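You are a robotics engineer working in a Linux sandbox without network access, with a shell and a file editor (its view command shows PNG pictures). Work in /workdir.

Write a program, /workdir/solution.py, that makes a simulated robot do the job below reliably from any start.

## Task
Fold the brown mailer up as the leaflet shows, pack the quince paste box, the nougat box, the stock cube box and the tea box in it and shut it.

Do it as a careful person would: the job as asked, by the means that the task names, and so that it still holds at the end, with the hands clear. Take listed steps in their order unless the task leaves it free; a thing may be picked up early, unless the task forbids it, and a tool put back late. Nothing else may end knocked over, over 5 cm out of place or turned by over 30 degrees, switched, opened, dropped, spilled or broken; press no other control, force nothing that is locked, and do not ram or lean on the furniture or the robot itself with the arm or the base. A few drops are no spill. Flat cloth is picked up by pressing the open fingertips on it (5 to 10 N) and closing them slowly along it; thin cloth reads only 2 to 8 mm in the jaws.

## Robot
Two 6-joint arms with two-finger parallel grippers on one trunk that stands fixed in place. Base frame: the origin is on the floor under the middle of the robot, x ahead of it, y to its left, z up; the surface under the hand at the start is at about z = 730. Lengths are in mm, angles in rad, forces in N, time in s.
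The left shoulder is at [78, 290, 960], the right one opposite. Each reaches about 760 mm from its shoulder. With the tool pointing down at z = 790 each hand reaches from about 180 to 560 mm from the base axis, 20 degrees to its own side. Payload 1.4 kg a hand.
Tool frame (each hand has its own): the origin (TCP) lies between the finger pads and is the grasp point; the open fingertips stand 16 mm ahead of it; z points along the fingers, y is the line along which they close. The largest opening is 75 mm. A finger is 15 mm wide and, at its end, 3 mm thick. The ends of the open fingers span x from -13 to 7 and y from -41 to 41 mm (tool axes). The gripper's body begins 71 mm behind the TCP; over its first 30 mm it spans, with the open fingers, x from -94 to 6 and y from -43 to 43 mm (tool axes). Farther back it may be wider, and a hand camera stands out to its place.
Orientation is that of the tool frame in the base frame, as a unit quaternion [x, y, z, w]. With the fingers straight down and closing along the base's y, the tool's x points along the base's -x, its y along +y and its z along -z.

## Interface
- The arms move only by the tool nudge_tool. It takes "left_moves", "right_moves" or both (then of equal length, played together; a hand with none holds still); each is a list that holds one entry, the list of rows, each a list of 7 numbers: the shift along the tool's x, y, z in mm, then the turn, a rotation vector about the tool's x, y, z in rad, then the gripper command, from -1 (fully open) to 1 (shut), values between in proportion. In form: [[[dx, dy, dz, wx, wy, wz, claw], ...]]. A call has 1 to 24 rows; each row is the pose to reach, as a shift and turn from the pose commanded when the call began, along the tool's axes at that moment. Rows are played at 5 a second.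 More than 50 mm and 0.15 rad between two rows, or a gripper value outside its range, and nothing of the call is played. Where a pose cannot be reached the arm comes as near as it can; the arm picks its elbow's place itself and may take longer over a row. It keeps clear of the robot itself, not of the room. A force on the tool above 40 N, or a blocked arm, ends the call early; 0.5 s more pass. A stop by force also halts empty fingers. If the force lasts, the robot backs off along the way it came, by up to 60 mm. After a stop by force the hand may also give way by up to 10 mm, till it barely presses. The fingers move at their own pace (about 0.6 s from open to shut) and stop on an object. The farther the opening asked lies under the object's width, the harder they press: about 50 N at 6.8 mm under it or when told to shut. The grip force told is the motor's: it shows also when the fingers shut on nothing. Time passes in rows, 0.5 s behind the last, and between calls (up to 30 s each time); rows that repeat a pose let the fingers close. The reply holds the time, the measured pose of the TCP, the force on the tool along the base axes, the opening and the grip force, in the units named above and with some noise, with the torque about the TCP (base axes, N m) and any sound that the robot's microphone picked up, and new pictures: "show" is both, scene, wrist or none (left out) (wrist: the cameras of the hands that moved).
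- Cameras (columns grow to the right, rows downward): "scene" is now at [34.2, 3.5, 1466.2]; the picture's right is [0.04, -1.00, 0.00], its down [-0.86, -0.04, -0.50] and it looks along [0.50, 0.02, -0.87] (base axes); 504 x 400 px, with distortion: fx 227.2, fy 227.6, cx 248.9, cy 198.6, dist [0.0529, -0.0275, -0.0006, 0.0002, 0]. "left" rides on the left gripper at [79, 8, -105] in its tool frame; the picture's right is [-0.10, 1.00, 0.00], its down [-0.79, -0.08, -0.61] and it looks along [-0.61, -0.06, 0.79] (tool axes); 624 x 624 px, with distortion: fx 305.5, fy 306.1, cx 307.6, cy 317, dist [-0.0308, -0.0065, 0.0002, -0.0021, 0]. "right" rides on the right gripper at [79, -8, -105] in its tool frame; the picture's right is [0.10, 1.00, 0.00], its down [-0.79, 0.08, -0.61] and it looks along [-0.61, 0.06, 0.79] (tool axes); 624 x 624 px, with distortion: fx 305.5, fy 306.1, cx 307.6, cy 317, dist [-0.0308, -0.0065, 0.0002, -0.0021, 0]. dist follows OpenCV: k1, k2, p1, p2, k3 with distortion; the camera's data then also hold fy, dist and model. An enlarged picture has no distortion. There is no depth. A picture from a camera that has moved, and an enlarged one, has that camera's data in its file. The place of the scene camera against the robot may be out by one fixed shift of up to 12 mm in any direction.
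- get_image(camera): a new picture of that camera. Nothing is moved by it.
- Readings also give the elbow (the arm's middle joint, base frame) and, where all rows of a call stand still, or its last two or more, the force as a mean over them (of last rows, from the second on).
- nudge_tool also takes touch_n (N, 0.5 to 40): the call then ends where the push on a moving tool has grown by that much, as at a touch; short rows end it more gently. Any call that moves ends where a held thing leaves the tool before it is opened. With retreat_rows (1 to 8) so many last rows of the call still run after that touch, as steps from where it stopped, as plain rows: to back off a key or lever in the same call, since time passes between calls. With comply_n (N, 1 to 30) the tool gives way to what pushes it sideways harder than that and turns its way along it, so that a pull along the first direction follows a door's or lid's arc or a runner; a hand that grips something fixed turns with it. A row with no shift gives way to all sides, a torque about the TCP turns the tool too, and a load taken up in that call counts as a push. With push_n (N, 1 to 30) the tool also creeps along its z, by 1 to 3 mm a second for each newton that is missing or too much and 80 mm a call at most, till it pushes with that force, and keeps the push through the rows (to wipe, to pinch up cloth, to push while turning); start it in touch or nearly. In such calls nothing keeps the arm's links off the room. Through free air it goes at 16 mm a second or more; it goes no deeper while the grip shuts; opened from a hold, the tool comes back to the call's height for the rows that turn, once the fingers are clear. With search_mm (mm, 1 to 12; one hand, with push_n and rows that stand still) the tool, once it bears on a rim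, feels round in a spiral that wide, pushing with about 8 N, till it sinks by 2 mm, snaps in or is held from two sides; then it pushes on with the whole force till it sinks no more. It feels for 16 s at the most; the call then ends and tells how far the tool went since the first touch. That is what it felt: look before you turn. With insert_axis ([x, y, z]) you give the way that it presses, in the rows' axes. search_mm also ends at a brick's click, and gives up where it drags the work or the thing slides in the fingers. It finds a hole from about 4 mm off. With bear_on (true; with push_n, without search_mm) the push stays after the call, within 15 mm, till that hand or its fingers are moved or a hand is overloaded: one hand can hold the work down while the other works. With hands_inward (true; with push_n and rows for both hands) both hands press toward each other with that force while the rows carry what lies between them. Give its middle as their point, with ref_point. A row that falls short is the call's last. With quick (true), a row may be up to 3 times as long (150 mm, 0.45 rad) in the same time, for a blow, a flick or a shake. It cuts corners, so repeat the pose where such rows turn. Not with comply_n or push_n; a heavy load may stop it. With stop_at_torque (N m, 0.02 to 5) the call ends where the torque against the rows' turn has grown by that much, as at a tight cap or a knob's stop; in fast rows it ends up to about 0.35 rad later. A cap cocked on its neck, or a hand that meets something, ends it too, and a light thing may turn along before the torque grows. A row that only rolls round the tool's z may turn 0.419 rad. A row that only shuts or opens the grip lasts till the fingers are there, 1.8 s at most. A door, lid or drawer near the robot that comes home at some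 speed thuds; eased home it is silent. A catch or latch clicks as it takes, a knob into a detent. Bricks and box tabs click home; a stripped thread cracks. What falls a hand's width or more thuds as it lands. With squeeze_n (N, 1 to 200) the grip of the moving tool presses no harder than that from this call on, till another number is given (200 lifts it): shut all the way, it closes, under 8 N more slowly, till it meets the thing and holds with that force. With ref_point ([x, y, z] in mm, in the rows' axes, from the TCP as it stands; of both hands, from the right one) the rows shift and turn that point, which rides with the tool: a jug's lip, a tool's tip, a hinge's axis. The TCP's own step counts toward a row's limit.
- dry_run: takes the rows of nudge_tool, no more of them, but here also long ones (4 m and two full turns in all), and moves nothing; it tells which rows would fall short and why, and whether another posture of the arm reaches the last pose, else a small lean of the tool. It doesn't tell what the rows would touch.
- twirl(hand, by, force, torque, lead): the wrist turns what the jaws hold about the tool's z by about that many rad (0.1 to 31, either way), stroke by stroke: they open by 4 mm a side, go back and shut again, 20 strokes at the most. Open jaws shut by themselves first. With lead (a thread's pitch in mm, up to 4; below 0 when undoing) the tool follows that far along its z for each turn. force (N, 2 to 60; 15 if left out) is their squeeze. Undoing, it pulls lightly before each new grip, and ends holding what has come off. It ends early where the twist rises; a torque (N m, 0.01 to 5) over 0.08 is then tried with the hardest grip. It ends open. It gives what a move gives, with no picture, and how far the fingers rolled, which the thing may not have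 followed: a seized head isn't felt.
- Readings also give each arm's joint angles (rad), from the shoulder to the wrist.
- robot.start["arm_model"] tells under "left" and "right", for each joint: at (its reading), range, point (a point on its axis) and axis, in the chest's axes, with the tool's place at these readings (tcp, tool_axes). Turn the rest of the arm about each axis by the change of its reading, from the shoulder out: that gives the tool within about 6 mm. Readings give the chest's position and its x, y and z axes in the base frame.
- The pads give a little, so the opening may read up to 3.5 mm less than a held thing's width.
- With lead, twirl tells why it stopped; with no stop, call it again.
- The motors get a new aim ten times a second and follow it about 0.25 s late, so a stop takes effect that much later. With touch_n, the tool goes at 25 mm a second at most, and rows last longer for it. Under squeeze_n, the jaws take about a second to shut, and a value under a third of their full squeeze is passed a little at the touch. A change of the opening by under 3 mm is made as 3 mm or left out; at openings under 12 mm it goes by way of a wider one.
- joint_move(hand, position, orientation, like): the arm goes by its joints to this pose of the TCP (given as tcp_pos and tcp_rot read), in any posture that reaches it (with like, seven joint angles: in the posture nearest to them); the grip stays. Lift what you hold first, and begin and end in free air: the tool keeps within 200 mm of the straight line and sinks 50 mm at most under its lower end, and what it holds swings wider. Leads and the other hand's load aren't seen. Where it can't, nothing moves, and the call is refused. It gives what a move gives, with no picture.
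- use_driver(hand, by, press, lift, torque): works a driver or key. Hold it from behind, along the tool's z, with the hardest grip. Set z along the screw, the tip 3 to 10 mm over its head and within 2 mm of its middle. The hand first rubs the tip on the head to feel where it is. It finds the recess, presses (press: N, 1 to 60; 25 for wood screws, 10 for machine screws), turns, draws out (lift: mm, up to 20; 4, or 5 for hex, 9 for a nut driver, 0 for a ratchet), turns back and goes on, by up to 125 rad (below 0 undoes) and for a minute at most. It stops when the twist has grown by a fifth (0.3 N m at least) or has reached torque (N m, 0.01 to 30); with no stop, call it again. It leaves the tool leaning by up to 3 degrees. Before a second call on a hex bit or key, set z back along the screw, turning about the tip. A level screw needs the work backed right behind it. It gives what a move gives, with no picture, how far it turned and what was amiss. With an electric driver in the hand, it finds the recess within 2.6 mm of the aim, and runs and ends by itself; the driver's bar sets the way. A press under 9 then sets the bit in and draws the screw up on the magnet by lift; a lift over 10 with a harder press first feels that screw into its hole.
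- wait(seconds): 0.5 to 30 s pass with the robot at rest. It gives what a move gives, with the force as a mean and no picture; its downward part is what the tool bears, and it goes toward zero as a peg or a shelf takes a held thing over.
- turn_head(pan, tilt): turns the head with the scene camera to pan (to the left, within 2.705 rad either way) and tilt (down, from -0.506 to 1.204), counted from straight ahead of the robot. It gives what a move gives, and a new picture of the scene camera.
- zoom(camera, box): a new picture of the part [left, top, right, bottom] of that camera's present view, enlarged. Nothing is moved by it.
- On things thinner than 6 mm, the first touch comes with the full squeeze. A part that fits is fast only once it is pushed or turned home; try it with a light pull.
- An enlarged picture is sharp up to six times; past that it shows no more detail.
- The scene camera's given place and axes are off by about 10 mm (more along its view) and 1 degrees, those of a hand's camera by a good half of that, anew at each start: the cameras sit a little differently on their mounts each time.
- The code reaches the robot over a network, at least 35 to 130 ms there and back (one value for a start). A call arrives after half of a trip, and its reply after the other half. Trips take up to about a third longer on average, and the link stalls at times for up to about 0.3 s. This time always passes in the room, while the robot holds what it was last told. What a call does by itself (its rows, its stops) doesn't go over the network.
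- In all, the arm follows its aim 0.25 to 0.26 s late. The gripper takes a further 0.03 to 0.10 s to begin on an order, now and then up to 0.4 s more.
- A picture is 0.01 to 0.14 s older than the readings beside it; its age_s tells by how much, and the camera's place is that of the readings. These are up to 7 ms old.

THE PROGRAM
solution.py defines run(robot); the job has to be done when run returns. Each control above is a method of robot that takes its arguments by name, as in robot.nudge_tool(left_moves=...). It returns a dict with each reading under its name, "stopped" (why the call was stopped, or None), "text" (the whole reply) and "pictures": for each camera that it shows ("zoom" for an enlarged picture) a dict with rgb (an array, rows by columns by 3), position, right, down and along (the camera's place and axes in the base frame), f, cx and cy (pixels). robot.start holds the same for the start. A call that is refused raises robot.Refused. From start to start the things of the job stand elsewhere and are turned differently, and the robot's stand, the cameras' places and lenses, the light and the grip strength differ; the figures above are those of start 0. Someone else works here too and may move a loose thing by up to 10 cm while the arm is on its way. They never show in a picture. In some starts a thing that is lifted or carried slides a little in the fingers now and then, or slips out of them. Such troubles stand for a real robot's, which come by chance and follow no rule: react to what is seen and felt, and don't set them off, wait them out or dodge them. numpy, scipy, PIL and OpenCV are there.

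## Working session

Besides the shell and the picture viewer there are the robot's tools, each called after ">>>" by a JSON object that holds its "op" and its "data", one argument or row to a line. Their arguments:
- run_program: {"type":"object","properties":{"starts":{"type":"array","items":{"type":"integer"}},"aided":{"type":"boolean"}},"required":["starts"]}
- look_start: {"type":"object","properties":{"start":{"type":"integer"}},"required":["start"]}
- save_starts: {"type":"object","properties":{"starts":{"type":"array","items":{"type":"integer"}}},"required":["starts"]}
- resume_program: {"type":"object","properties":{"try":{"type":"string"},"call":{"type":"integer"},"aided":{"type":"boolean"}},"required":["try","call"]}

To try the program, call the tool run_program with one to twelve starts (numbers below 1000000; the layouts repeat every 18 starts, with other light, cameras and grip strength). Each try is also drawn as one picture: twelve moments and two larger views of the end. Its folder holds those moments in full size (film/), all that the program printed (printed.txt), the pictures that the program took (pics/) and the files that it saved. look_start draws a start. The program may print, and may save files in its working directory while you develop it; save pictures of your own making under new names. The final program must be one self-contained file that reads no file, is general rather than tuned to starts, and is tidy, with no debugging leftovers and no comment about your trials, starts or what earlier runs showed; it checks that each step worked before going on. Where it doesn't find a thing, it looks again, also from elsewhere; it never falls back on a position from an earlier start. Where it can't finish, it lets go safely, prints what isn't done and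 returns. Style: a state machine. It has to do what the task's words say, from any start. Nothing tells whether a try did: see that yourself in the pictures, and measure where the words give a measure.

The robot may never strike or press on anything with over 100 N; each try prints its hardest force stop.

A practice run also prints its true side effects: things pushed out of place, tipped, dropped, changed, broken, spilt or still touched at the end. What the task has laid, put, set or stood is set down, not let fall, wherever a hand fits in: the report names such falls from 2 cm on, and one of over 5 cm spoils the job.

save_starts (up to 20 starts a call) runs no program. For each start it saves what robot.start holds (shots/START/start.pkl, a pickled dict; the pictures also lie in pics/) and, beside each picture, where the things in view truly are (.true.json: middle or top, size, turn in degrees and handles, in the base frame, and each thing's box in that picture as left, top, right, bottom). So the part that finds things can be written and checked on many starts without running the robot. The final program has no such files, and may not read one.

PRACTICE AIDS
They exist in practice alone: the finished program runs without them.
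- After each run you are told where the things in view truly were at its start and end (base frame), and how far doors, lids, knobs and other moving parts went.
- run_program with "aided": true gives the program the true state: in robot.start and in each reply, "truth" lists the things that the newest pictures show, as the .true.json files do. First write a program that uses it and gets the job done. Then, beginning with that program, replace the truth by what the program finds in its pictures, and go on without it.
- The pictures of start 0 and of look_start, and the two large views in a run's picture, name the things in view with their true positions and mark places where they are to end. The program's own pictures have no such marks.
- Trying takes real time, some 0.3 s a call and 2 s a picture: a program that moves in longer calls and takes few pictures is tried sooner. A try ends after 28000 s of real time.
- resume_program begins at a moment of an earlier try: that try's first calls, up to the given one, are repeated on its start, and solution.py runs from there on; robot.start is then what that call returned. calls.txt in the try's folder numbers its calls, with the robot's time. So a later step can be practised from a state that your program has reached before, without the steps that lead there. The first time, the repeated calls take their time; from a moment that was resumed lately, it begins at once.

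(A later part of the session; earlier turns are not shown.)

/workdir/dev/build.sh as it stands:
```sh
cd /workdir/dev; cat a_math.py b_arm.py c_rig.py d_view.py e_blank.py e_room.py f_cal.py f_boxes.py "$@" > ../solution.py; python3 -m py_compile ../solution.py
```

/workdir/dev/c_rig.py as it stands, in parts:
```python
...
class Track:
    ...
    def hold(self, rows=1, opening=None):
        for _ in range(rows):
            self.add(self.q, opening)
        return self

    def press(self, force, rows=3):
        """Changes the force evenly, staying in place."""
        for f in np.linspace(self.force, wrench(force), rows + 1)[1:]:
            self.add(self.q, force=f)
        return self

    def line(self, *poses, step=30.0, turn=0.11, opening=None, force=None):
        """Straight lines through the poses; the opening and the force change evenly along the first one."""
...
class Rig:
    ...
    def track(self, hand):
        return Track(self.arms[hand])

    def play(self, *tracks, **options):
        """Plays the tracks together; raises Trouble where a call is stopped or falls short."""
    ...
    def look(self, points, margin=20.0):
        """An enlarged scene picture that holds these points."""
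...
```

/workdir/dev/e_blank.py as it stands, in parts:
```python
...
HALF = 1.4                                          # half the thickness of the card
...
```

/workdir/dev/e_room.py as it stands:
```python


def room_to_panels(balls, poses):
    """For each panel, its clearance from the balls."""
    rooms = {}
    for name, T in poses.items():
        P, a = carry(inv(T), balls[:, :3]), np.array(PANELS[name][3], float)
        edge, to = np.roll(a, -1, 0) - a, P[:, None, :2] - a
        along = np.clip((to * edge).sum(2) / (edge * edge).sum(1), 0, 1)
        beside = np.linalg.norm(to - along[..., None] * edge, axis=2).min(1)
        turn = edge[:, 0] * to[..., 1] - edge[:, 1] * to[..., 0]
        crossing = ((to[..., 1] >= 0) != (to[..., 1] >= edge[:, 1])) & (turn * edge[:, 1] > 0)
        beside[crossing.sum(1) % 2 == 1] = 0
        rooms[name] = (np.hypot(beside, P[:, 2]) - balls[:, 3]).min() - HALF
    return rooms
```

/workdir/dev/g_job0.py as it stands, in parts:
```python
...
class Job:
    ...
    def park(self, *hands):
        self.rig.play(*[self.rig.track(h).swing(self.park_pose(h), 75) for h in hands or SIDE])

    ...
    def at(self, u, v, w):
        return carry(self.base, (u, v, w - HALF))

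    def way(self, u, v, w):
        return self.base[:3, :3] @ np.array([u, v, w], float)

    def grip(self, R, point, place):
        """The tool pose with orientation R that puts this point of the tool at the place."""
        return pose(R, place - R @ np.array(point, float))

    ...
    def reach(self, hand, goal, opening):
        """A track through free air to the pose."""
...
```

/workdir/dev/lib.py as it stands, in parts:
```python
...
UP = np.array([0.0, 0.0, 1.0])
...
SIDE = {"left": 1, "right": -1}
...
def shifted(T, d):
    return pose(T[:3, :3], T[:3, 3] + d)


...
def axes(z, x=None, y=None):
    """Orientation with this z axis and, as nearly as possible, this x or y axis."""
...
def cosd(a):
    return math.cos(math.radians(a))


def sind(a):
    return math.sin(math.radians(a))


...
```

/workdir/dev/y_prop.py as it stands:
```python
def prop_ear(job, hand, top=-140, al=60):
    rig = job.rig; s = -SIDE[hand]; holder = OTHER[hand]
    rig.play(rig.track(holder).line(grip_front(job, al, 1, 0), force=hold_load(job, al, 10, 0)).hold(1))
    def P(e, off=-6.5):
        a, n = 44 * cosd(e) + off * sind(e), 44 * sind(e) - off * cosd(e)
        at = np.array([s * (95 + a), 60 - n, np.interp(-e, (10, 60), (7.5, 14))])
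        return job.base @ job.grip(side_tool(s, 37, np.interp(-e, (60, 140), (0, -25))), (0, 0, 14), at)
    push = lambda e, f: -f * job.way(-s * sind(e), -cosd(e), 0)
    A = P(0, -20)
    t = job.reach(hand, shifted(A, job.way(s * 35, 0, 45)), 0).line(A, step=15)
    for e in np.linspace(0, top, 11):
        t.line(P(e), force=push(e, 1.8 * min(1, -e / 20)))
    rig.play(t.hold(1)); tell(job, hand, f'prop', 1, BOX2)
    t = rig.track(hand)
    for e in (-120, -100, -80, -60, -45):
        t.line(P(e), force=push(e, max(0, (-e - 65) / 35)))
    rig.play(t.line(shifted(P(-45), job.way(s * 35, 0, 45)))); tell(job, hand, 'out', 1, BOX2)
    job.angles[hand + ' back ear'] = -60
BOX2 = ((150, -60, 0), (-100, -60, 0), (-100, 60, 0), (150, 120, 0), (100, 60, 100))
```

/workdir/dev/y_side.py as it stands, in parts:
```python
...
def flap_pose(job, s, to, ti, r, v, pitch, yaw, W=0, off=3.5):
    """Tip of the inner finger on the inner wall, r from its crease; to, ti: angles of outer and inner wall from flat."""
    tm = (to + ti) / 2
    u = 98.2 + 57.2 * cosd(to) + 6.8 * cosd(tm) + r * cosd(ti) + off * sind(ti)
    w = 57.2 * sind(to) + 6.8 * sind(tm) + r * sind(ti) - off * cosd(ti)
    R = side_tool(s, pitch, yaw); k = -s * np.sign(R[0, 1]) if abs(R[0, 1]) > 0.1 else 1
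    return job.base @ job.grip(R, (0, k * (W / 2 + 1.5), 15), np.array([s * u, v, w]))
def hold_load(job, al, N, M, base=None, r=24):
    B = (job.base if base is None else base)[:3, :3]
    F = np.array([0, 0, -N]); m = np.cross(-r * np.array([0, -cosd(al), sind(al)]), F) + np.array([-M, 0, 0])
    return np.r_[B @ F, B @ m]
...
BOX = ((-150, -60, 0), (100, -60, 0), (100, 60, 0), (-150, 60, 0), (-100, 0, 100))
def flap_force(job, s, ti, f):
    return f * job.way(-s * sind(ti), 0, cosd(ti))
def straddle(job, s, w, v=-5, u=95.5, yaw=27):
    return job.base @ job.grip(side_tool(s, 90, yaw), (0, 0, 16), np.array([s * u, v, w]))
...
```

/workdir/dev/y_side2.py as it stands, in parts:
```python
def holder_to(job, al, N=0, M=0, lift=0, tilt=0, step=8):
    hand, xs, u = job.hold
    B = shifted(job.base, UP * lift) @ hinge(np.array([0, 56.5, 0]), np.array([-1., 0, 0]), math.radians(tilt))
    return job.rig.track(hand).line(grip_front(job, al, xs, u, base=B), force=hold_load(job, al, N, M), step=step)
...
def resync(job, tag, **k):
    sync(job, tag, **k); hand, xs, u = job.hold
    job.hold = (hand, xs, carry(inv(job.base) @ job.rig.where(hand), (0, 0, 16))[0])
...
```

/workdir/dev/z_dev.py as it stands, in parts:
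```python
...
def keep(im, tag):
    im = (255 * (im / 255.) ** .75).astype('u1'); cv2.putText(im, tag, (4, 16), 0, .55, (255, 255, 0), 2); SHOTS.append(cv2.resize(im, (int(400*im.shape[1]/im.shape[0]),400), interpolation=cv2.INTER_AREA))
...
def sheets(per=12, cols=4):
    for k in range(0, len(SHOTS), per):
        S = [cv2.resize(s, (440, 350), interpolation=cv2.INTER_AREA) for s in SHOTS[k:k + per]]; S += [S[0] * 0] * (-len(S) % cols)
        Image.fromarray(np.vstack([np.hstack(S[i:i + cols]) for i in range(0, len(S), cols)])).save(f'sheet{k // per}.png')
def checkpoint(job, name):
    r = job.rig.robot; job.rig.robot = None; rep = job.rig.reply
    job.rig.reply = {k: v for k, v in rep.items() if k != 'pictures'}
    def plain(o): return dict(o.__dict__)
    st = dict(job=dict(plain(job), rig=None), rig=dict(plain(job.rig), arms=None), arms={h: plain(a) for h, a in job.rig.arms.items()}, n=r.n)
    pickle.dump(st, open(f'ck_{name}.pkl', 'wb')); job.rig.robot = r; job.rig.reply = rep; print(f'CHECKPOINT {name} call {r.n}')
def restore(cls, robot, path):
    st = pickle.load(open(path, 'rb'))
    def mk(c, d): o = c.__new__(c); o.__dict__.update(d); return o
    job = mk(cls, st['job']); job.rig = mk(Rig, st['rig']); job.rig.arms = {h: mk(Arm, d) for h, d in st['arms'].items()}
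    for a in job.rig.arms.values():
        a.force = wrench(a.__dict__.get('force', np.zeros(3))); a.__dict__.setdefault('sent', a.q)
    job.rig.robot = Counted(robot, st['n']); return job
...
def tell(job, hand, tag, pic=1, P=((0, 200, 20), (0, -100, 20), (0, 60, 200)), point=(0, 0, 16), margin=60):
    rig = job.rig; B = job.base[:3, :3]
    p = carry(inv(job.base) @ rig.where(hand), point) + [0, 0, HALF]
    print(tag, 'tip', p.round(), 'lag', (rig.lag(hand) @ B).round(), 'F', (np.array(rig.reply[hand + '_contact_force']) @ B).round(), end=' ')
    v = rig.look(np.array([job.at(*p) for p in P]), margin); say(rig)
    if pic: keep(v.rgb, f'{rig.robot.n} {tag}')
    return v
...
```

```bash
cd /workdir/runs; head -9 051_start11/printed.txt
```

```text
prop tip [64. 93. 13.] lag [ 0.  0. -1.] F [ 1. -0. -1.] [106]  [440.0, 108.0, 735.0] -130.0 3 back=69 front=63 Rbe=-140
out tip [166.  85.  56.] lag [ 1. -1. -1.] F [-2.  0. -2.] [108]  [440.0, 108.0, 736.0] -130.0 4 back=70 front=63 Rbe=-98
free fit [450.7 112. ] -128.8 moved [-8.4  6.9] {'front': 56, 'back': 75, 'lid': -2} share 0.62 [112]  [441.0, 111.0, 736.0] -129.0 3 front=62
held fit [427.2   0.5] -90.6 moved [-0.5  7.2] {'back': 81, 'lid': 0} share 0.91 [118]  [423.0, 0.0, 732.0] -90.0 1 back=81 front=90 Rbe=-74
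ear1 tip [-65.  45.  29.] lag [-2.  5.  1.] F [-2. -4.  3.] [122]  [425.0, -3.0, 733.0] -91.0 2 back=78 front=92 Lbe=160 Lwing=-2
out tip [-174.   32.   84.] lag [-0.  0. -0.] F [ 1.  1. -2.] [124]  [425.0, -3.0, 733.0] -91.0 2 back=78 front=92 Lbe=82 Lwing=-1
ear-1 tip [-66. -28.  24.] lag [-1.  3.  0.] F [-1.  4.  0.] [126]  [424.0, -3.0, 733.0] -91.0 1 back=79 front=92 Lbe=82 Lfe=166
out tip [-175.  -28.   79.] lag [-1. -2.  1.] F [ 0.  1. -1.] [128]  [424.0, -3.0, 733.0] -91.0 1 back=79 front=92 Lbe=82 Lfe=87
CHECKPOINT ears call 128
```

View /workdir/runs/051_start11/sheet0.png

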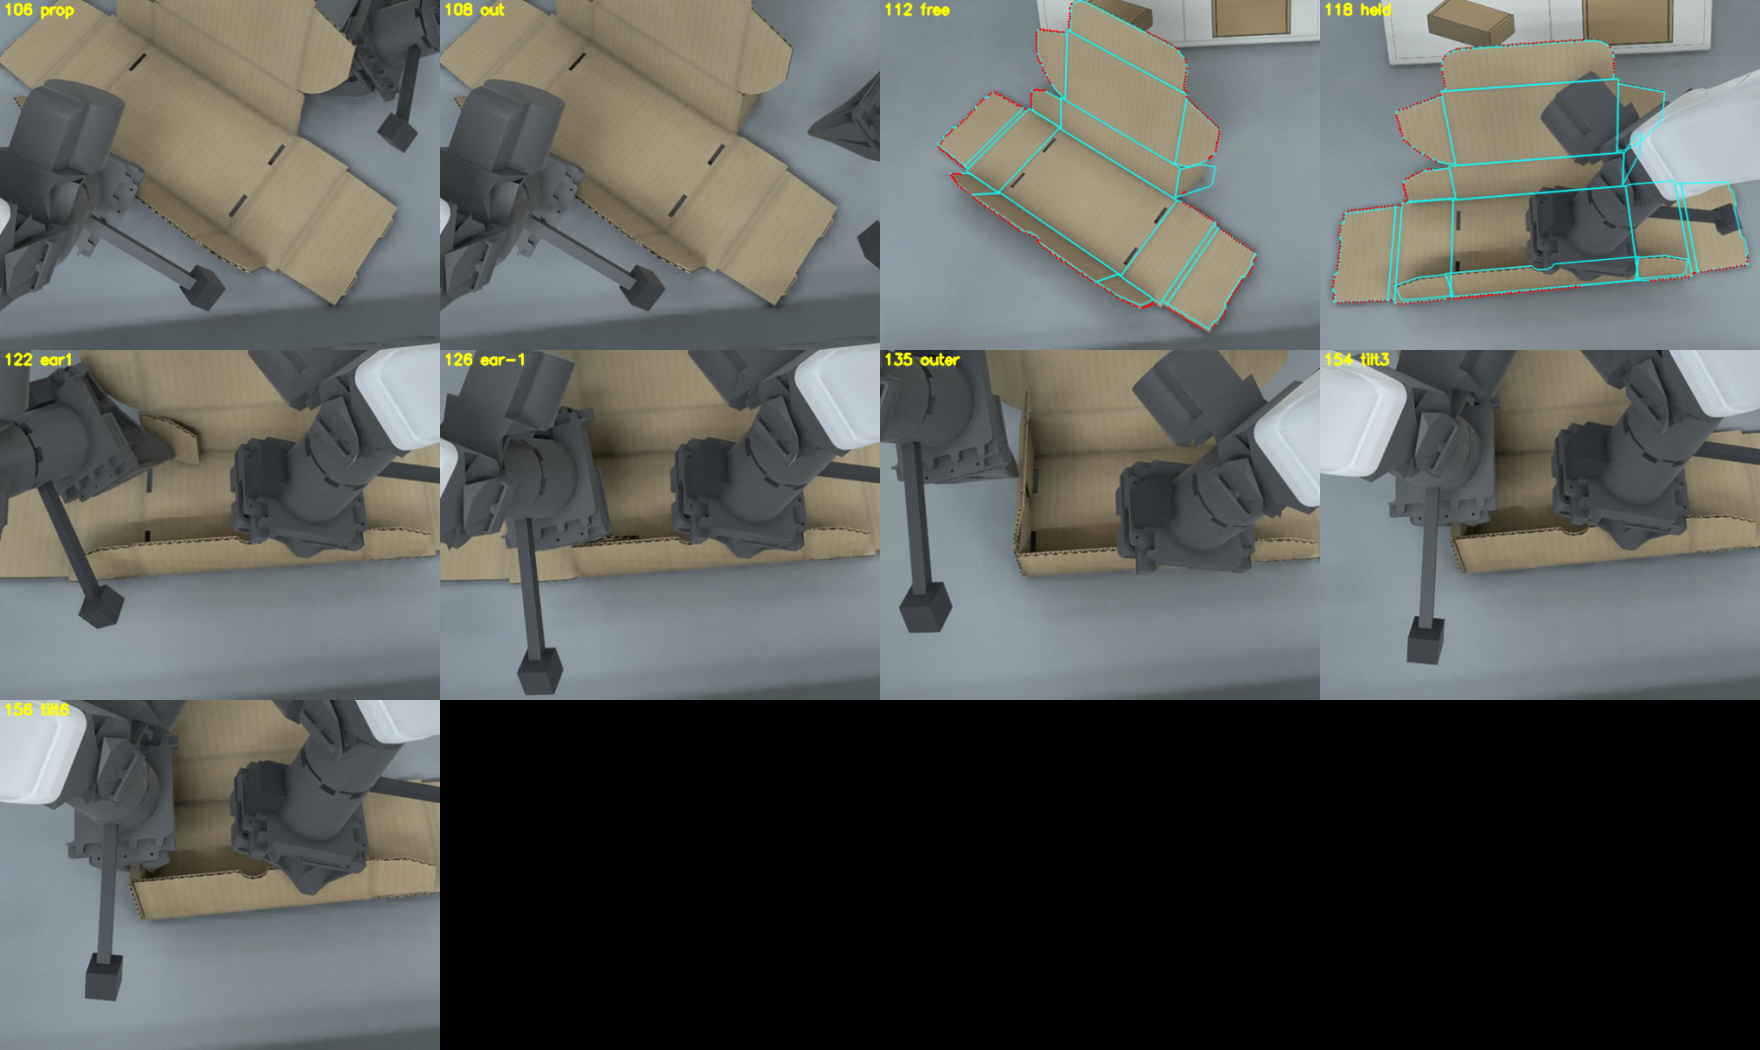

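```bash
cd /workdir/dev; cat > x28.py <<'EOF'
def run(robot):
    job = restore(Job, robot, '/workdir/runs/051_start11/ck_squeezed.pkl'); rig = job.rig
    try:
        s = -1
        rig.play(holder_to(job, 87, 12, 60).hold(2)); tell(job, 'left', 'al87', 0, BOX)
        for N in (10, 18):
            rig.play(rig.track('left').press((0, 0, -N), 3).hold(2)); tell(job, 'left', f'N{N}', 0, BOX); print(rig.reply['left_gripper_width'], rig.reply['left_finger_force'])
        rig.play(rig.track('left').press((0, 0, 0), 3).hold(3, 25)); tell(job, 'left', f'open', 0, BOX)
        v = rig.look(job.at(-95, -50, 50), 30); keep(v.rgb, 'corner')
        rig.play(rig.track('left').hold(3, 50).line(straddle(job, s, 100, -12)).hold(1)); job.park('left'); tell(job, 'left', f'out', 1, BOX)
    finally:
        sheets()
EOF
sh build.sh g_job0.py z_dev.py y_roll.py y_side.py y_prop.py y_side2.py x28.py
```

```text
(no output)
```

>>> {"op": "resume_program", "data": {
  "try": "051_start11",
  "call": 152,
  "aided": true
}}

```text
start 11: the program ran to its end; ended at 320 s after 12 calls; force stops 0; side effects: ob box front is still touched; picture: runs/052_start11/film.png
truly, at the start (base frame, mm): brown mailer middle [392.0, 9.0, 731.0], turned -80.0 degrees; quince paste box middle [584.0, 423.0, 739.0], turned 153.0 degrees; brown mailer inside top [396.0, 10.0, 733.0], turned -80.0 degrees; nougat box middle [426.0, -305.0, 739.0], turned -129.0 degrees; stock cube box middle [591.0, 259.0, 739.0], turned -99.0 degrees; tea box middle [580.0, -180.0, 739.0], turned -139.0 degrees; brown mailer left inner wall middle [360.0, 197.0, 731.0], turned to 0.0 degrees (shut 90.0, open 0.0); brown mailer left wall top middle [365.0, 166.0, 731.0], turned to 0.0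 degrees (shut 90.0, open 0.0); brown mailer left outer wall middle [370.0, 135.0, 731.0], turned to -0.0 degrees (shut 90.0, open 0.0); brown mailer left front ear middle [289.0, 113.0, 731.0], turned to -0.0 degrees (shut 90.0, open 0.0); brown mailer left back ear middle [454.0, 142.0, 731.0], turned to 0.0 degrees (shut 90.0, open 0.0); brown mailer right front ear middle [330.0, -123.0, 731.0], turned to -0.0 degrees (shut 90.0, open 0.0); brown mailer front wall middle [309.0, -5.0, 731.0], turned to 0.0 degrees (shut 90.0, open 0.0); brown mailer right outer wall middle [414.0, -116.0, 731.0], turned to -0.0 degrees (shut 90.0, open 0.0); brown mailer left lid wing middle [541.0, 145.0, 731.0], turned to 0.0 degrees (shut 90.0, open 0.0); brown mailer right wall top middle [419.0, -147.0, 731.0], turned to 0.0 degrees (shut 90.0, open 0.0)
truly, at the end (base frame, mm): brown mailer middle [423.0, -8.0, 732.0], turned -92.0 degrees; quince paste box middle [462.0, 429.0, 739.0], turned -180.0 degrees; brown mailer inside top [427.0, -8.0, 733.0], turned -92.0 degrees; stock cube box middle [323.0, 429.0, 739.0], turned 180.0 degrees; brown mailer front wall middle [366.0, -6.0, 760.0], turned to 88.1 degrees (shut 90.0, open 0.0); brown mailer right front ear middle [363.0, -126.0, 759.0], turned to 0.0 degrees (shut 90.0, open 0.0); brown mailer right outer wall middle [420.0, -135.0, 732.0], turned to 0.4 degrees (shut 90.0, open 0.0); brown mailer back wall middle [483.0, -9.0, 760.0], turned to 83.6 degrees (shut 90.0, open 0.0); brown mailer right wall top middle [419.0, -166.0, 732.0], turned to 0.1 degrees (shut 90.0, open 0.0); brown mailer left front ear middle [394.0, 90.0, 760.0], turned to 86.9 degrees (shut 90.0, open 0.0); brown mailer right back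 ear middle [503.0, -114.0, 756.0], turned to -67.5 degrees (shut 90.0, open 0.0); brown mailer lid middle [493.0, -10.0, 843.0], turned to -0.6 degrees (shut 90.0, open 0.0); brown mailer right inner wall middle [418.0, -198.0, 732.0], turned to -0.0 degrees (shut 90.0, open 0.0); brown mailer right lid wing middle [490.0, -117.0, 844.0], turned to 0.1 degrees (shut 90.0, open 0.0); brown mailer left inner wall middle [426.0, 100.0, 794.0], turned to 65.0 degrees (shut 90.0, open 0.0); brown mailer left back ear middle [461.0, 90.0, 761.0], turned to 81.8 degrees (shut 90.0, open 0.0)
truly, parts that move: brown mailer left inner wall turns from 90 (shut) to 0 (open) degrees: 0 at the start, 0 to 111.2 on the way, 65 at the end; brown mailer left wall top turns from 90 (shut) to 0 (open) degrees: 0 at the start, 0 to 69.5 on the way, 39.8 at the end; brown mailer left outer wall turns from 90 (shut) to 0 (open) degrees: -0 at the start, -0 to 90.4 on the way, 51.5 at the end; brown mailer left front ear turns from 90 (shut) to 0 (open) degrees: -0 at the start, -0 to 165.8 on the way, 86.9 at the end; brown mailer left back ear turns from 90 (shut) to 0 (open) degrees: 0 at the start, 0 to 159.9 on the way, 81.8 at the end; brown mailer right front ear turns from 90 (shut) to 0 (open) degrees: -0 at the start, -0 to -0 on the way, 0 at the end; brown mailer front wall turns from 90 (shut) to 0 (open) degrees: 0 at the start, 0 to 92.5 on the way, 88.1 at the end; brown mailer right outer wall turns from 90 (shut) to 0 (open) degrees: -0 at the start, -0 to 0.5 on the way, 0.4 at the end
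al87 tip [-89. -15.  20.] lag [ 6. -2.  4.] F [-1. -2.  2.] [154]  [423.0, -8.0, 734.0] -92.0 2 back=84 front=91 Lbe=90 Lfe=90 Linner=111 Louter=90 Ltop=69 Lwing=-1
N10 tip [-89. -16.  15.] lag [ 6. -4. -0.] F [ 2. -0. 12.] [156]  [423.0, -8.0, 732.0] -92.0 0 back=84 front=89 Lbe=90 Lfe=90 Linner=111 Louter=90 Ltop=69 Lwing=-1
9.0 14.8
N18 tip [-89. -18.  12.] lag [ 6. -6. -3.] F [ 1. -1. 17.] [158]  [423.0, -8.0, 731.0] -92.0 0 back=84 front=88 Lbe=90 Lfe=90 Linner=111 Louter=90 Ltop=70 Lwing=-1
9.0 16.0
open tip [-89. -13.  17.] lag [ 6. -1.  1.] F [ 1. -2.  0.] [160]  [423.0, -8.0, 732.0] -92.0 0 back=84 front=88 Lbe=89 Lfe=89 Linner=105 Louter=89 Ltop=65 Lwing=-1
out tip [-467. -143.  216.] lag [ 1. -0.  2.] F [ 2. -1. -1.] [164]  [423.0, -8.0, 732.0] -92.0 0 back=84 front=88 Lfe=87 Rbe=-68
```

View /workdir/runs/052_start11/sheet0.png

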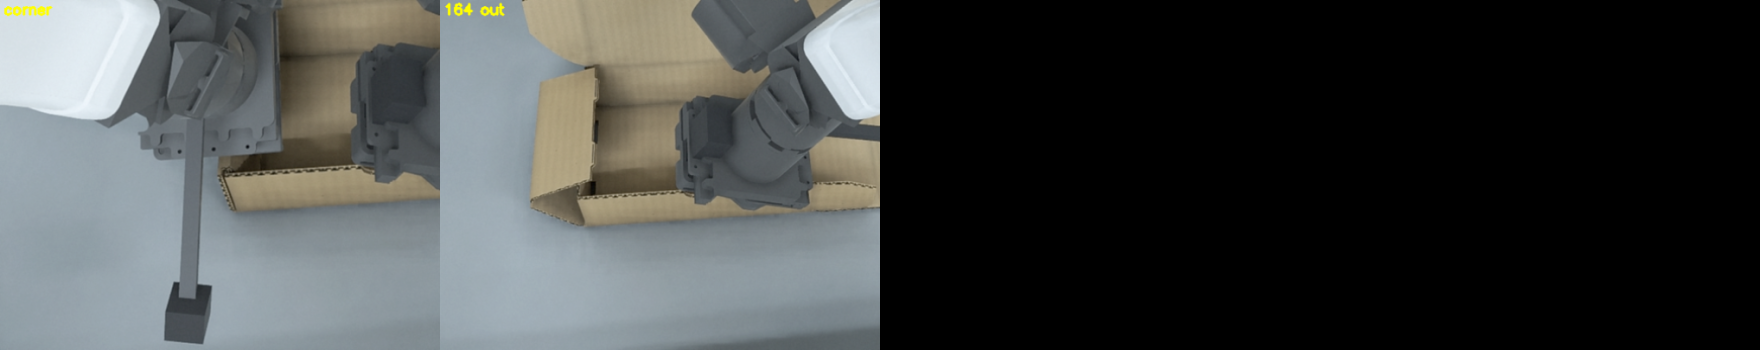

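```bash
cd /workdir/dev; cat > y_side3.py <<'EOF'
def brace_pose(job, xs, u, W, al=87, inner=-14, w=HALF):
    """Inner fingertip on the base at v = inner; the outer finger W from it, outside the front wall."""
    d = np.array([0, -cosd(al), sind(al)]); R = axes(-d * cosd(27) - np.array([xs * sind(27), 0, 0]), x=np.array([xs, 0., 0]))
    k = np.sign(R[1, 1])
    return job.base @ job.grip(R, (3, k * W / 2, 16), np.array([u, inner, w]))
def side_pose(job, s, to, ti, r=40, W=0, v=-12):
    return flap_pose(job, s, to, ti, r, v, np.clip(ti - 40, 35, 90), np.interp(ti, (0, 120), (10, 27)), W)
def pre_raise(job, hand):
    rig = job.rig; s = -SIDE[hand]; P = lambda *a, **k: side_pose(job, s, *a, **k)
    A = shifted(P(0, 0), UP * 12)
    rig.play(job.reach(hand, shifted(A, job.way(s * 45, 0, 30)), 0).line(shifted(A, job.way(s * 40, 0, 0)), step=15), holder_to(job, 85, lift=32))
    rig.play(rig.track(hand).line(A, step=12).hold(1))
    rig.play(rig.track(hand).line(P(20, 26), step=8), holder_to(job, 82).press(hold_load(job, 82, 13, 80)).hold(1))
    t = rig.track(hand)
    for to in np.arange(25, 91, 5): t.line(P(to, to + min(20, to - 19)), force=flap_force(job, s, to + 20, 1.7))
    for to in (75, 60, 45, 35): t.line(P(to, to + 5), force=flap_force(job, s, to, max(0, (to - 50) / 30)))
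    rig.play(t.hold(1)); tell(job, hand, f'pre', 1, BOX)
def to_brace(job, N=12):
    rig = job.rig; hand, xs, u = job.hold
    rig.play(holder_to(job, 64).hold(3, 75).line(brace_pose(job, xs, u, 75, 80, w=14), step=10).line(brace_pose(job, xs, u, 75, 83), step=4).press((0, 0, -N)).hold(1)); tell(job, hand, 'pinned', 1, BOX)
    t = rig.track(hand)
    for W in (68, 61, 54, 49, 45): t.line(brace_pose(job, xs, u, W, np.interp(W, (45, 75), (87, 83))), opening=W)
    rig.play(t.hold(2)); tell(job, hand, 'braced', 1, BOX)
def roll_side(job, hand):
    rig = job.rig; s = -SIDE[hand]; P = lambda *a, **k: side_pose(job, s, *a, **k)
    t = rig.track(hand)
    for to in np.arange(45, 91, 5): t.line(P(to, to + 12), force=flap_force(job, s, to + 12, np.interp(to, (45, 90), (0, 1.7))))
    rig.play(t.hold(1)); tell(job, hand, f'outer', 0, BOX)
    for ti, W in ((125, 0), (140, 10), (160, 40), (180, 75), (200, 75), (220, 75)):
        rig.play(rig.track(hand).line(P(90, ti, 40, W), opening=W, step=8, force=flap_force(job, s, ti, 3)).hold(1))
        if ti in (160, 180, 220): tell(job, hand, f'inner{ti}', 0, BOX)
    for W, w in ((55, 20), (35, 15), (20, 14), (12, 14), (7, 14)):
        rig.play(rig.track(hand).line(straddle(job, s, w, -12), opening=W, force=(0, 0, -2 * (W > 30)), step=4).hold(1))
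        if W in (20, 12, 7): tell(job, hand, f'W{W}', W == 7, BOX); print(rig.reply[hand + '_gripper_width'], rig.reply[hand + '_finger_force'])
EOF
cat > x29.py <<'EOF'
def run(robot):
    job = restore(Job, robot, '/workdir/runs/051_start11/ck_ears.pkl'); rig = job.rig
    try:
        pre_raise(job, 'left'); job.angles['left outer'] = 50
        resync(job, 'pre', loose=('back', 'lid', 'left outer'))
        checkpoint(job, 'pre')
        to_brace(job)
        checkpoint(job, 'braced')
        roll_side(job, 'left')
        checkpoint(job, 'squeezed')
        rig.play(rig.track('left').hold(3, 50).line(straddle(job, -1, 100, -12)).hold(1)); job.park('left'); tell(job, 'left', f'out', 1, BOX)
    finally:
        sheets()
EOF
sh build.sh g_job0.py z_dev.py y_roll.py y_side.py y_prop.py y_side2.py y_side3.py x29.py
```

```text
(no output)
```

>>> {"op": "resume_program", "data": {
  "try": "051_start11",
  "call": 128,
  "aided": true
}}

```text
start 11: the program ran to its end; ended at 324 s after 32 calls; force stops 0; side effects: ob box is still touched; ob box front is still touched; picture: runs/053_start11/film.png
truly, at the start (base frame, mm): brown mailer middle [392.0, 9.0, 731.0], turned -80.0 degrees; quince paste box middle [584.0, 423.0, 739.0], turned 153.0 degrees; brown mailer inside top [396.0, 10.0, 733.0], turned -80.0 degrees; nougat box middle [426.0, -305.0, 739.0], turned -129.0 degrees; stock cube box middle [591.0, 259.0, 739.0], turned -99.0 degrees; tea box middle [580.0, -180.0, 739.0], turned -139.0 degrees; brown mailer left inner wall middle [360.0, 197.0, 731.0], turned to 0.0 degrees (shut 90.0, open 0.0); brown mailer left wall top middle [365.0, 166.0, 731.0], turned to 0.0 degrees (shut 90.0, open 0.0); brown mailer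 left outer wall middle [370.0, 135.0, 731.0], turned to -0.0 degrees (shut 90.0, open 0.0); brown mailer left front ear middle [289.0, 113.0, 731.0], turned to -0.0 degrees (shut 90.0, open 0.0); brown mailer left back ear middle [454.0, 142.0, 731.0], turned to 0.0 degrees (shut 90.0, open 0.0); brown mailer right front ear middle [330.0, -123.0, 731.0], turned to -0.0 degrees (shut 90.0, open 0.0); brown mailer front wall middle [309.0, -5.0, 731.0], turned to 0.0 degrees (shut 90.0, open 0.0); brown mailer right outer wall middle [414.0, -116.0, 731.0], turned to -0.0 degrees (shut 90.0, open 0.0); brown mailer left lid wing middle [541.0, 145.0, 731.0], turned to 0.0 degrees (shut 90.0, open 0.0); brown mailer right wall top middle [419.0, -147.0, 731.0], turned to 0.0 degrees (shut 90.0, open 0.0)
truly, at the end (base frame, mm): brown mailer middle [421.0, -9.0, 731.0], turned -91.0 degrees; quince paste box middle [462.0, 429.0, 739.0], turned -180.0 degrees; brown mailer inside top [425.0, -9.0, 733.0], turned -91.0 degrees; stock cube box middle [323.0, 429.0, 739.0], turned 180.0 degrees; brown mailer front wall middle [358.0, -7.0, 759.0], turned to 74.7 degrees (shut 90.0, open 0.0); brown mailer right front ear middle [355.0, -127.0, 758.0], turned to 0.0 degrees (shut 90.0, open 0.0); brown mailer right outer wall middle [418.0, -135.0, 732.0], turned to 0.4 degrees (shut 90.0, open 0.0); brown mailer back wall middle [481.0, -10.0, 760.0], turned to 83.6 degrees (shut 90.0, open 0.0); brown mailer right wall top middle [418.0, -167.0, 732.0], turned to 0.0 degrees (shut 90.0, open 0.0); brown mailer left front ear middle [384.0, 89.0, 764.0], turned to 85.9 degrees (shut 90.0, open 0.0); brown mailer right back ear middle [501.0, -115.0, 756.0], turned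 to -66.6 degrees (shut 90.0, open 0.0); brown mailer right inner wall middle [417.0, -199.0, 732.0], turned to -0.0 degrees (shut 90.0, open 0.0); brown mailer lid middle [491.0, -10.0, 843.0], turned to -0.5 degrees (shut 90.0, open 0.0); brown mailer right lid wing middle [488.0, -118.0, 844.0], turned to 0.1 degrees (shut 90.0, open 0.0); brown mailer left back ear middle [459.0, 89.0, 761.0], turned to 81.8 degrees (shut 90.0, open 0.0); brown mailer left outer wall middle [424.0, 108.0, 754.0], turned to 51.2 degrees (shut 90.0, open 0.0)
truly, parts that move: brown mailer left inner wall turns from 90 (shut) to 0 (open) degrees: 0 at the start, 0 to 123.6 on the way, 67.6 at the end; brown mailer left wall top turns from 90 (shut) to 0 (open) degrees: 0 at the start, 0 to 65.8 on the way, 33 at the end; brown mailer left outer wall turns from 90 (shut) to 0 (open) degrees: -0 at the start, -0 to 91.4 on the way, 51.2 at the end; brown mailer left front ear turns from 90 (shut) to 0 (open) degrees: -0 at the start, -0 to 165.8 on the way, 85.9 at the end; brown mailer left back ear turns from 90 (shut) to 0 (open) degrees: 0 at the start, 0 to 159.9 on the way, 81.8 at the end; brown mailer right front ear turns from 90 (shut) to 0 (open) degrees: -0 at the start, -0 to -0 on the way, 0 at the end; brown mailer front wall turns from 90 (shut) to 0 (open) degrees: 0 at the start, 0 to 92.4 on the way, 74.7 at the end; brown mailer right outer wall turns from 90 (shut) to 0 (open) degrees: -0 at the start, -0 to 0.5 on the way, 0.4 at the end
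pre tip [-184.  -11.   61.] lag [-0.  1.  2.] F [ 0. -2.  1.] [133]  [423.0, -8.0, 733.0] -92.0 1 back=79 front=84 Lbe=82 Lfe=87 Linner=1 Louter=40 Ltop=1
pre fit [427.   -7.8] -92.0 moved [ 8.3 -0.2] {'back': 78, 'lid': 3, 'Louter': 42} share 0.89 [134]  [423.0, -8.0, 733.0] -92.0 1 back=79 front=84 Lbe=82 Lfe=87 Linner=1 Louter=40 Ltop=1
CHECKPOINT pre call 134
pinned tip [ 43. -56.   5.] lag [ 1. -4.  5.] F [ 1. -1. 18.] [136]  [423.0, -11.0, 733.0] -92.0 1 back=79 front=62 Lbe=82 Lfe=87 Linner=1 Louter=40 Ltop=1
braced tip [ 44. -54.   4.] lag [  2. -17.   1.] F [ 2. -5. 16.] [138]  [420.0, -11.0, 731.0] -92.0 0 back=84 front=74 Lbe=82 Lfe=87 Linner=1 Louter=39
CHECKPOINT braced call 138
outer tip [-91. -13. 103.] lag [ 3. -2. -0.] F [-1.  0. -2.] [140]  [420.0, -11.0, 731.0] -92.0 0 back=84 front=74 Lbe=90 Lfe=90 Linner=5 Louter=90 Ltop=6 Lwing=-1
inner160 tip [-78. -13.  79.] lag [ 2. -1. -1.] F [-1.  0.  2.] [144]  [420.0, -11.0, 731.0] -92.0 0 back=84 front=74 Lbe=93 Lfe=98 Linner=13 Louter=91 Ltop=57 Lwing=-1
inner180 tip [-86. -13.  67.] lag [ 6. -2.  1.] F [1. 0. 3.] [146]  [420.0, -11.0, 731.0] -92.0 0 back=84 front=74 Lbe=90 Lfe=100 Linner=22 Louter=90 Ltop=66 Lwing=-1
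inner220 tip [-99. -13.  39.] lag [-1. -1.  2.] F [ 2. -1.  3.] [149]  [420.0, -11.0, 731.0] -92.0 0 back=84 front=74 Lbe=89 Lfe=89 Linner=83 Louter=88 Ltop=49 Lwing=-1
W20 tip [-88.  -9.  20.] lag [7. 2. 4.] F [ 1. -3.  5.] [153]  [421.0, -9.0, 731.0] -92.0 0 back=84 front=76 Lbe=90 Lfe=90 Linner=118 Louter=90 Ltop=41 Lwing=-1
23.5 28.5
W12 tip [-92.  -9.  20.] lag [3. 3. 4.] F [-0. -1.  2.] [155]  [421.0, -9.0, 731.0] -92.0 0 back=84 front=76 Lbe=90 Lfe=90 Linner=120 Louter=90 Ltop=49 Lwing=-1
15.8 26.8
W7 tip [-94. -10.  19.] lag [2. 2. 4.] F [-1. -0.  0.] [157]  [421.0, -9.0, 731.0] -92.0 0 back=84 front=77 Lbe=90 Lfe=90 Linner=124 Louter=90 Ltop=53 Lwing=-1
9.9 24.8
CHECKPOINT squeezed call 157
out tip [-474. -152.  213.] lag [-1.  2. -1.] F [ 0.  2. -1.] [160]  [421.0, -9.0, 731.0] -91.0 0 back=84 front=75 Lfe=86 Rbe=-67
```

View /workdir/runs/053_start11/sheet0.png

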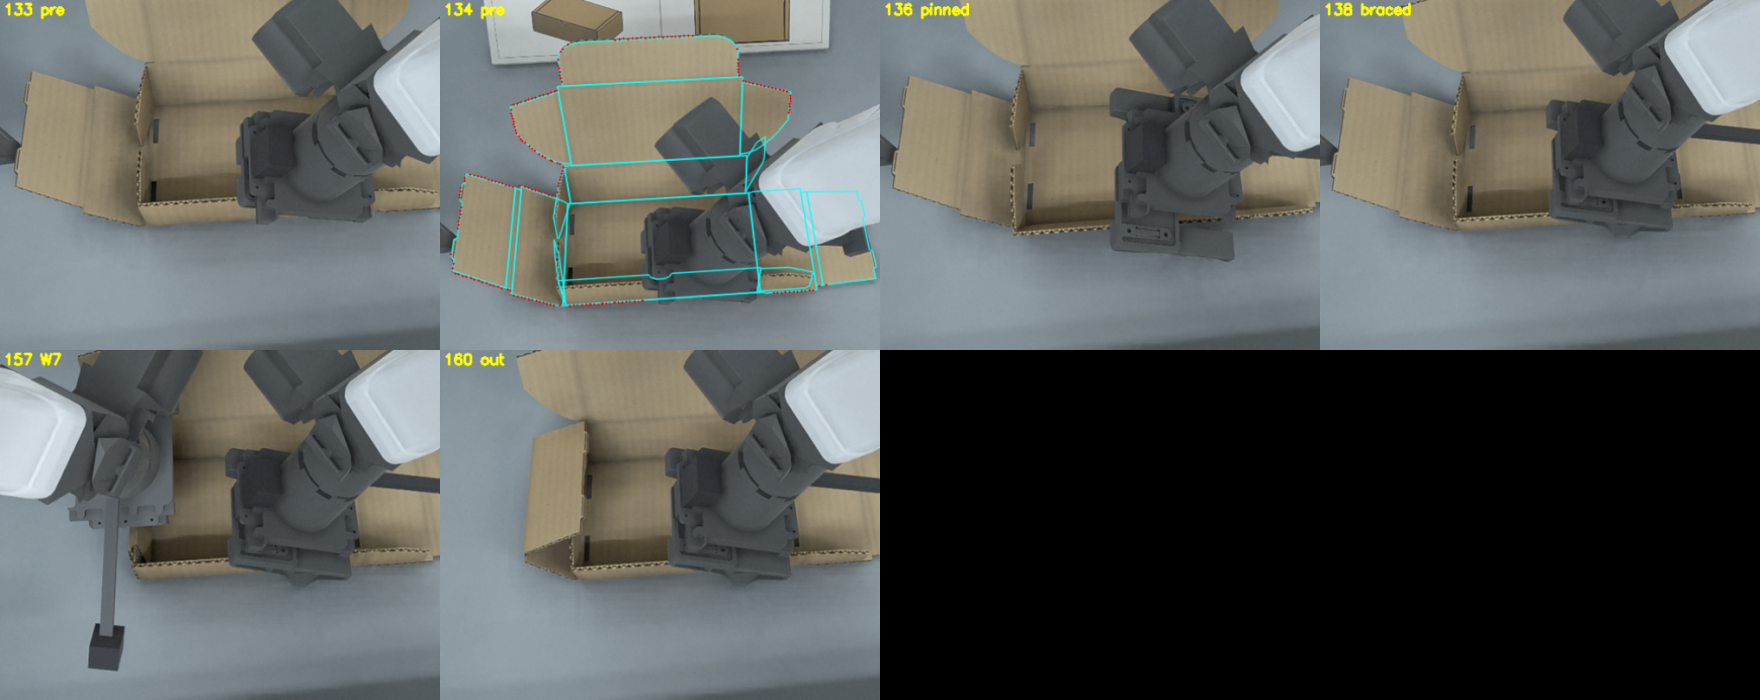

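```bash
cd /workdir; ls; ls dev; wc -l dev/*.py; cat dev/build.sh
```

```text
__pycache__
dev
pics
runs
shots
solution.py
start0
a_math.py
b_arm.py
build.sh
c_rig.py
d_view.py
e1.py
e2.py
e_blank.py
e_room.py
f_boxes.py
f_cal.py
g_job0.py
kin.py
lib.py
m1.py
m2.py
mklib.sh
mot0.py
old_e_blank.py
old_f_cal.py
r1.py
r2.py
r3.py
r4.py
r5.py
r6.py
r7.py
vis0.py
x1.py
x10.py
x11.py
x12.py
x13.py
x14.py
x15.py
x16.py
x17.py
x18.py
x19.py
x2.py
x20.py
x21.py
x22.py
x23.py
x24.py
x25.py
x26.py
x27.py
x28.py
x29.py
x3.py
x4.py
x5.py
x6.py
x7.py
x8.py
x9.py
y_prim.py
y_prop.py
y_roll.py
y_shift.py
y_side.py
y_side2.py
y_side3.py
z_dev.py
   102 dev/a_math.py
   141 dev/b_arm.py
   159 dev/c_rig.py
    73 dev/d_view.py
    13 dev/e1.py
    29 dev/e2.py
   172 dev/e_blank.py
    15 dev/e_room.py
    37 dev/f_boxes.py
    54 dev/f_cal.py
   106 dev/g_job0.py
    59 dev/kin.py
   753 dev/lib.py
    20 dev/m1.py
    17 dev/m2.py
    41 dev/mot0.py
   143 dev/old_e_blank.py
    54 dev/old_f_cal.py
    19 dev/r1.py
    13 dev/r2.py
    16 dev/r3.py
     9 dev/r4.py
    11 dev/r5.py
    14 dev/r6.py
    15 dev/r7.py
    98 dev/vis0.py
    29 dev/x1.py
    25 dev/x10.py
    25 dev/x11.py
    21 dev/x12.py
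    32 dev/x13.py
    27 dev/x14.py
    41 dev/x15.py
    27 dev/x16.py
    21 dev/x17.py
    30 dev/x18.py
    33 dev/x19.py
    24 dev/x2.py
    13 dev/x20.py
    17 dev/x21.py
    10 dev/x22.py
    45 dev/x23.py
    14 dev/x24.py
    10 dev/x25.py
    28 dev/x26.py
    28 dev/x27.py
    12 dev/x28.py
    13 dev/x29.py
    28 dev/x3.py
    42 dev/x4.py
    22 dev/x5.py
    26 dev/x6.py
    43 dev/x7.py
    35 dev/x8.py
    49 dev/x9.py
    45 dev/y_prim.py
    19 dev/y_prop.py
    21 dev/y_roll.py
    19 dev/y_shift.py
    67 dev/y_side.py
    44 dev/y_side2.py
    34 dev/y_side3.py
    78 dev/z_dev.py
  3280 total
cd /workdir/dev; cat a_math.py b_arm.py c_rig.py d_view.py e_blank.py e_room.py f_cal.py f_boxes.py "$@" > ../solution.py; python3 -m py_compile ../solution.py
```

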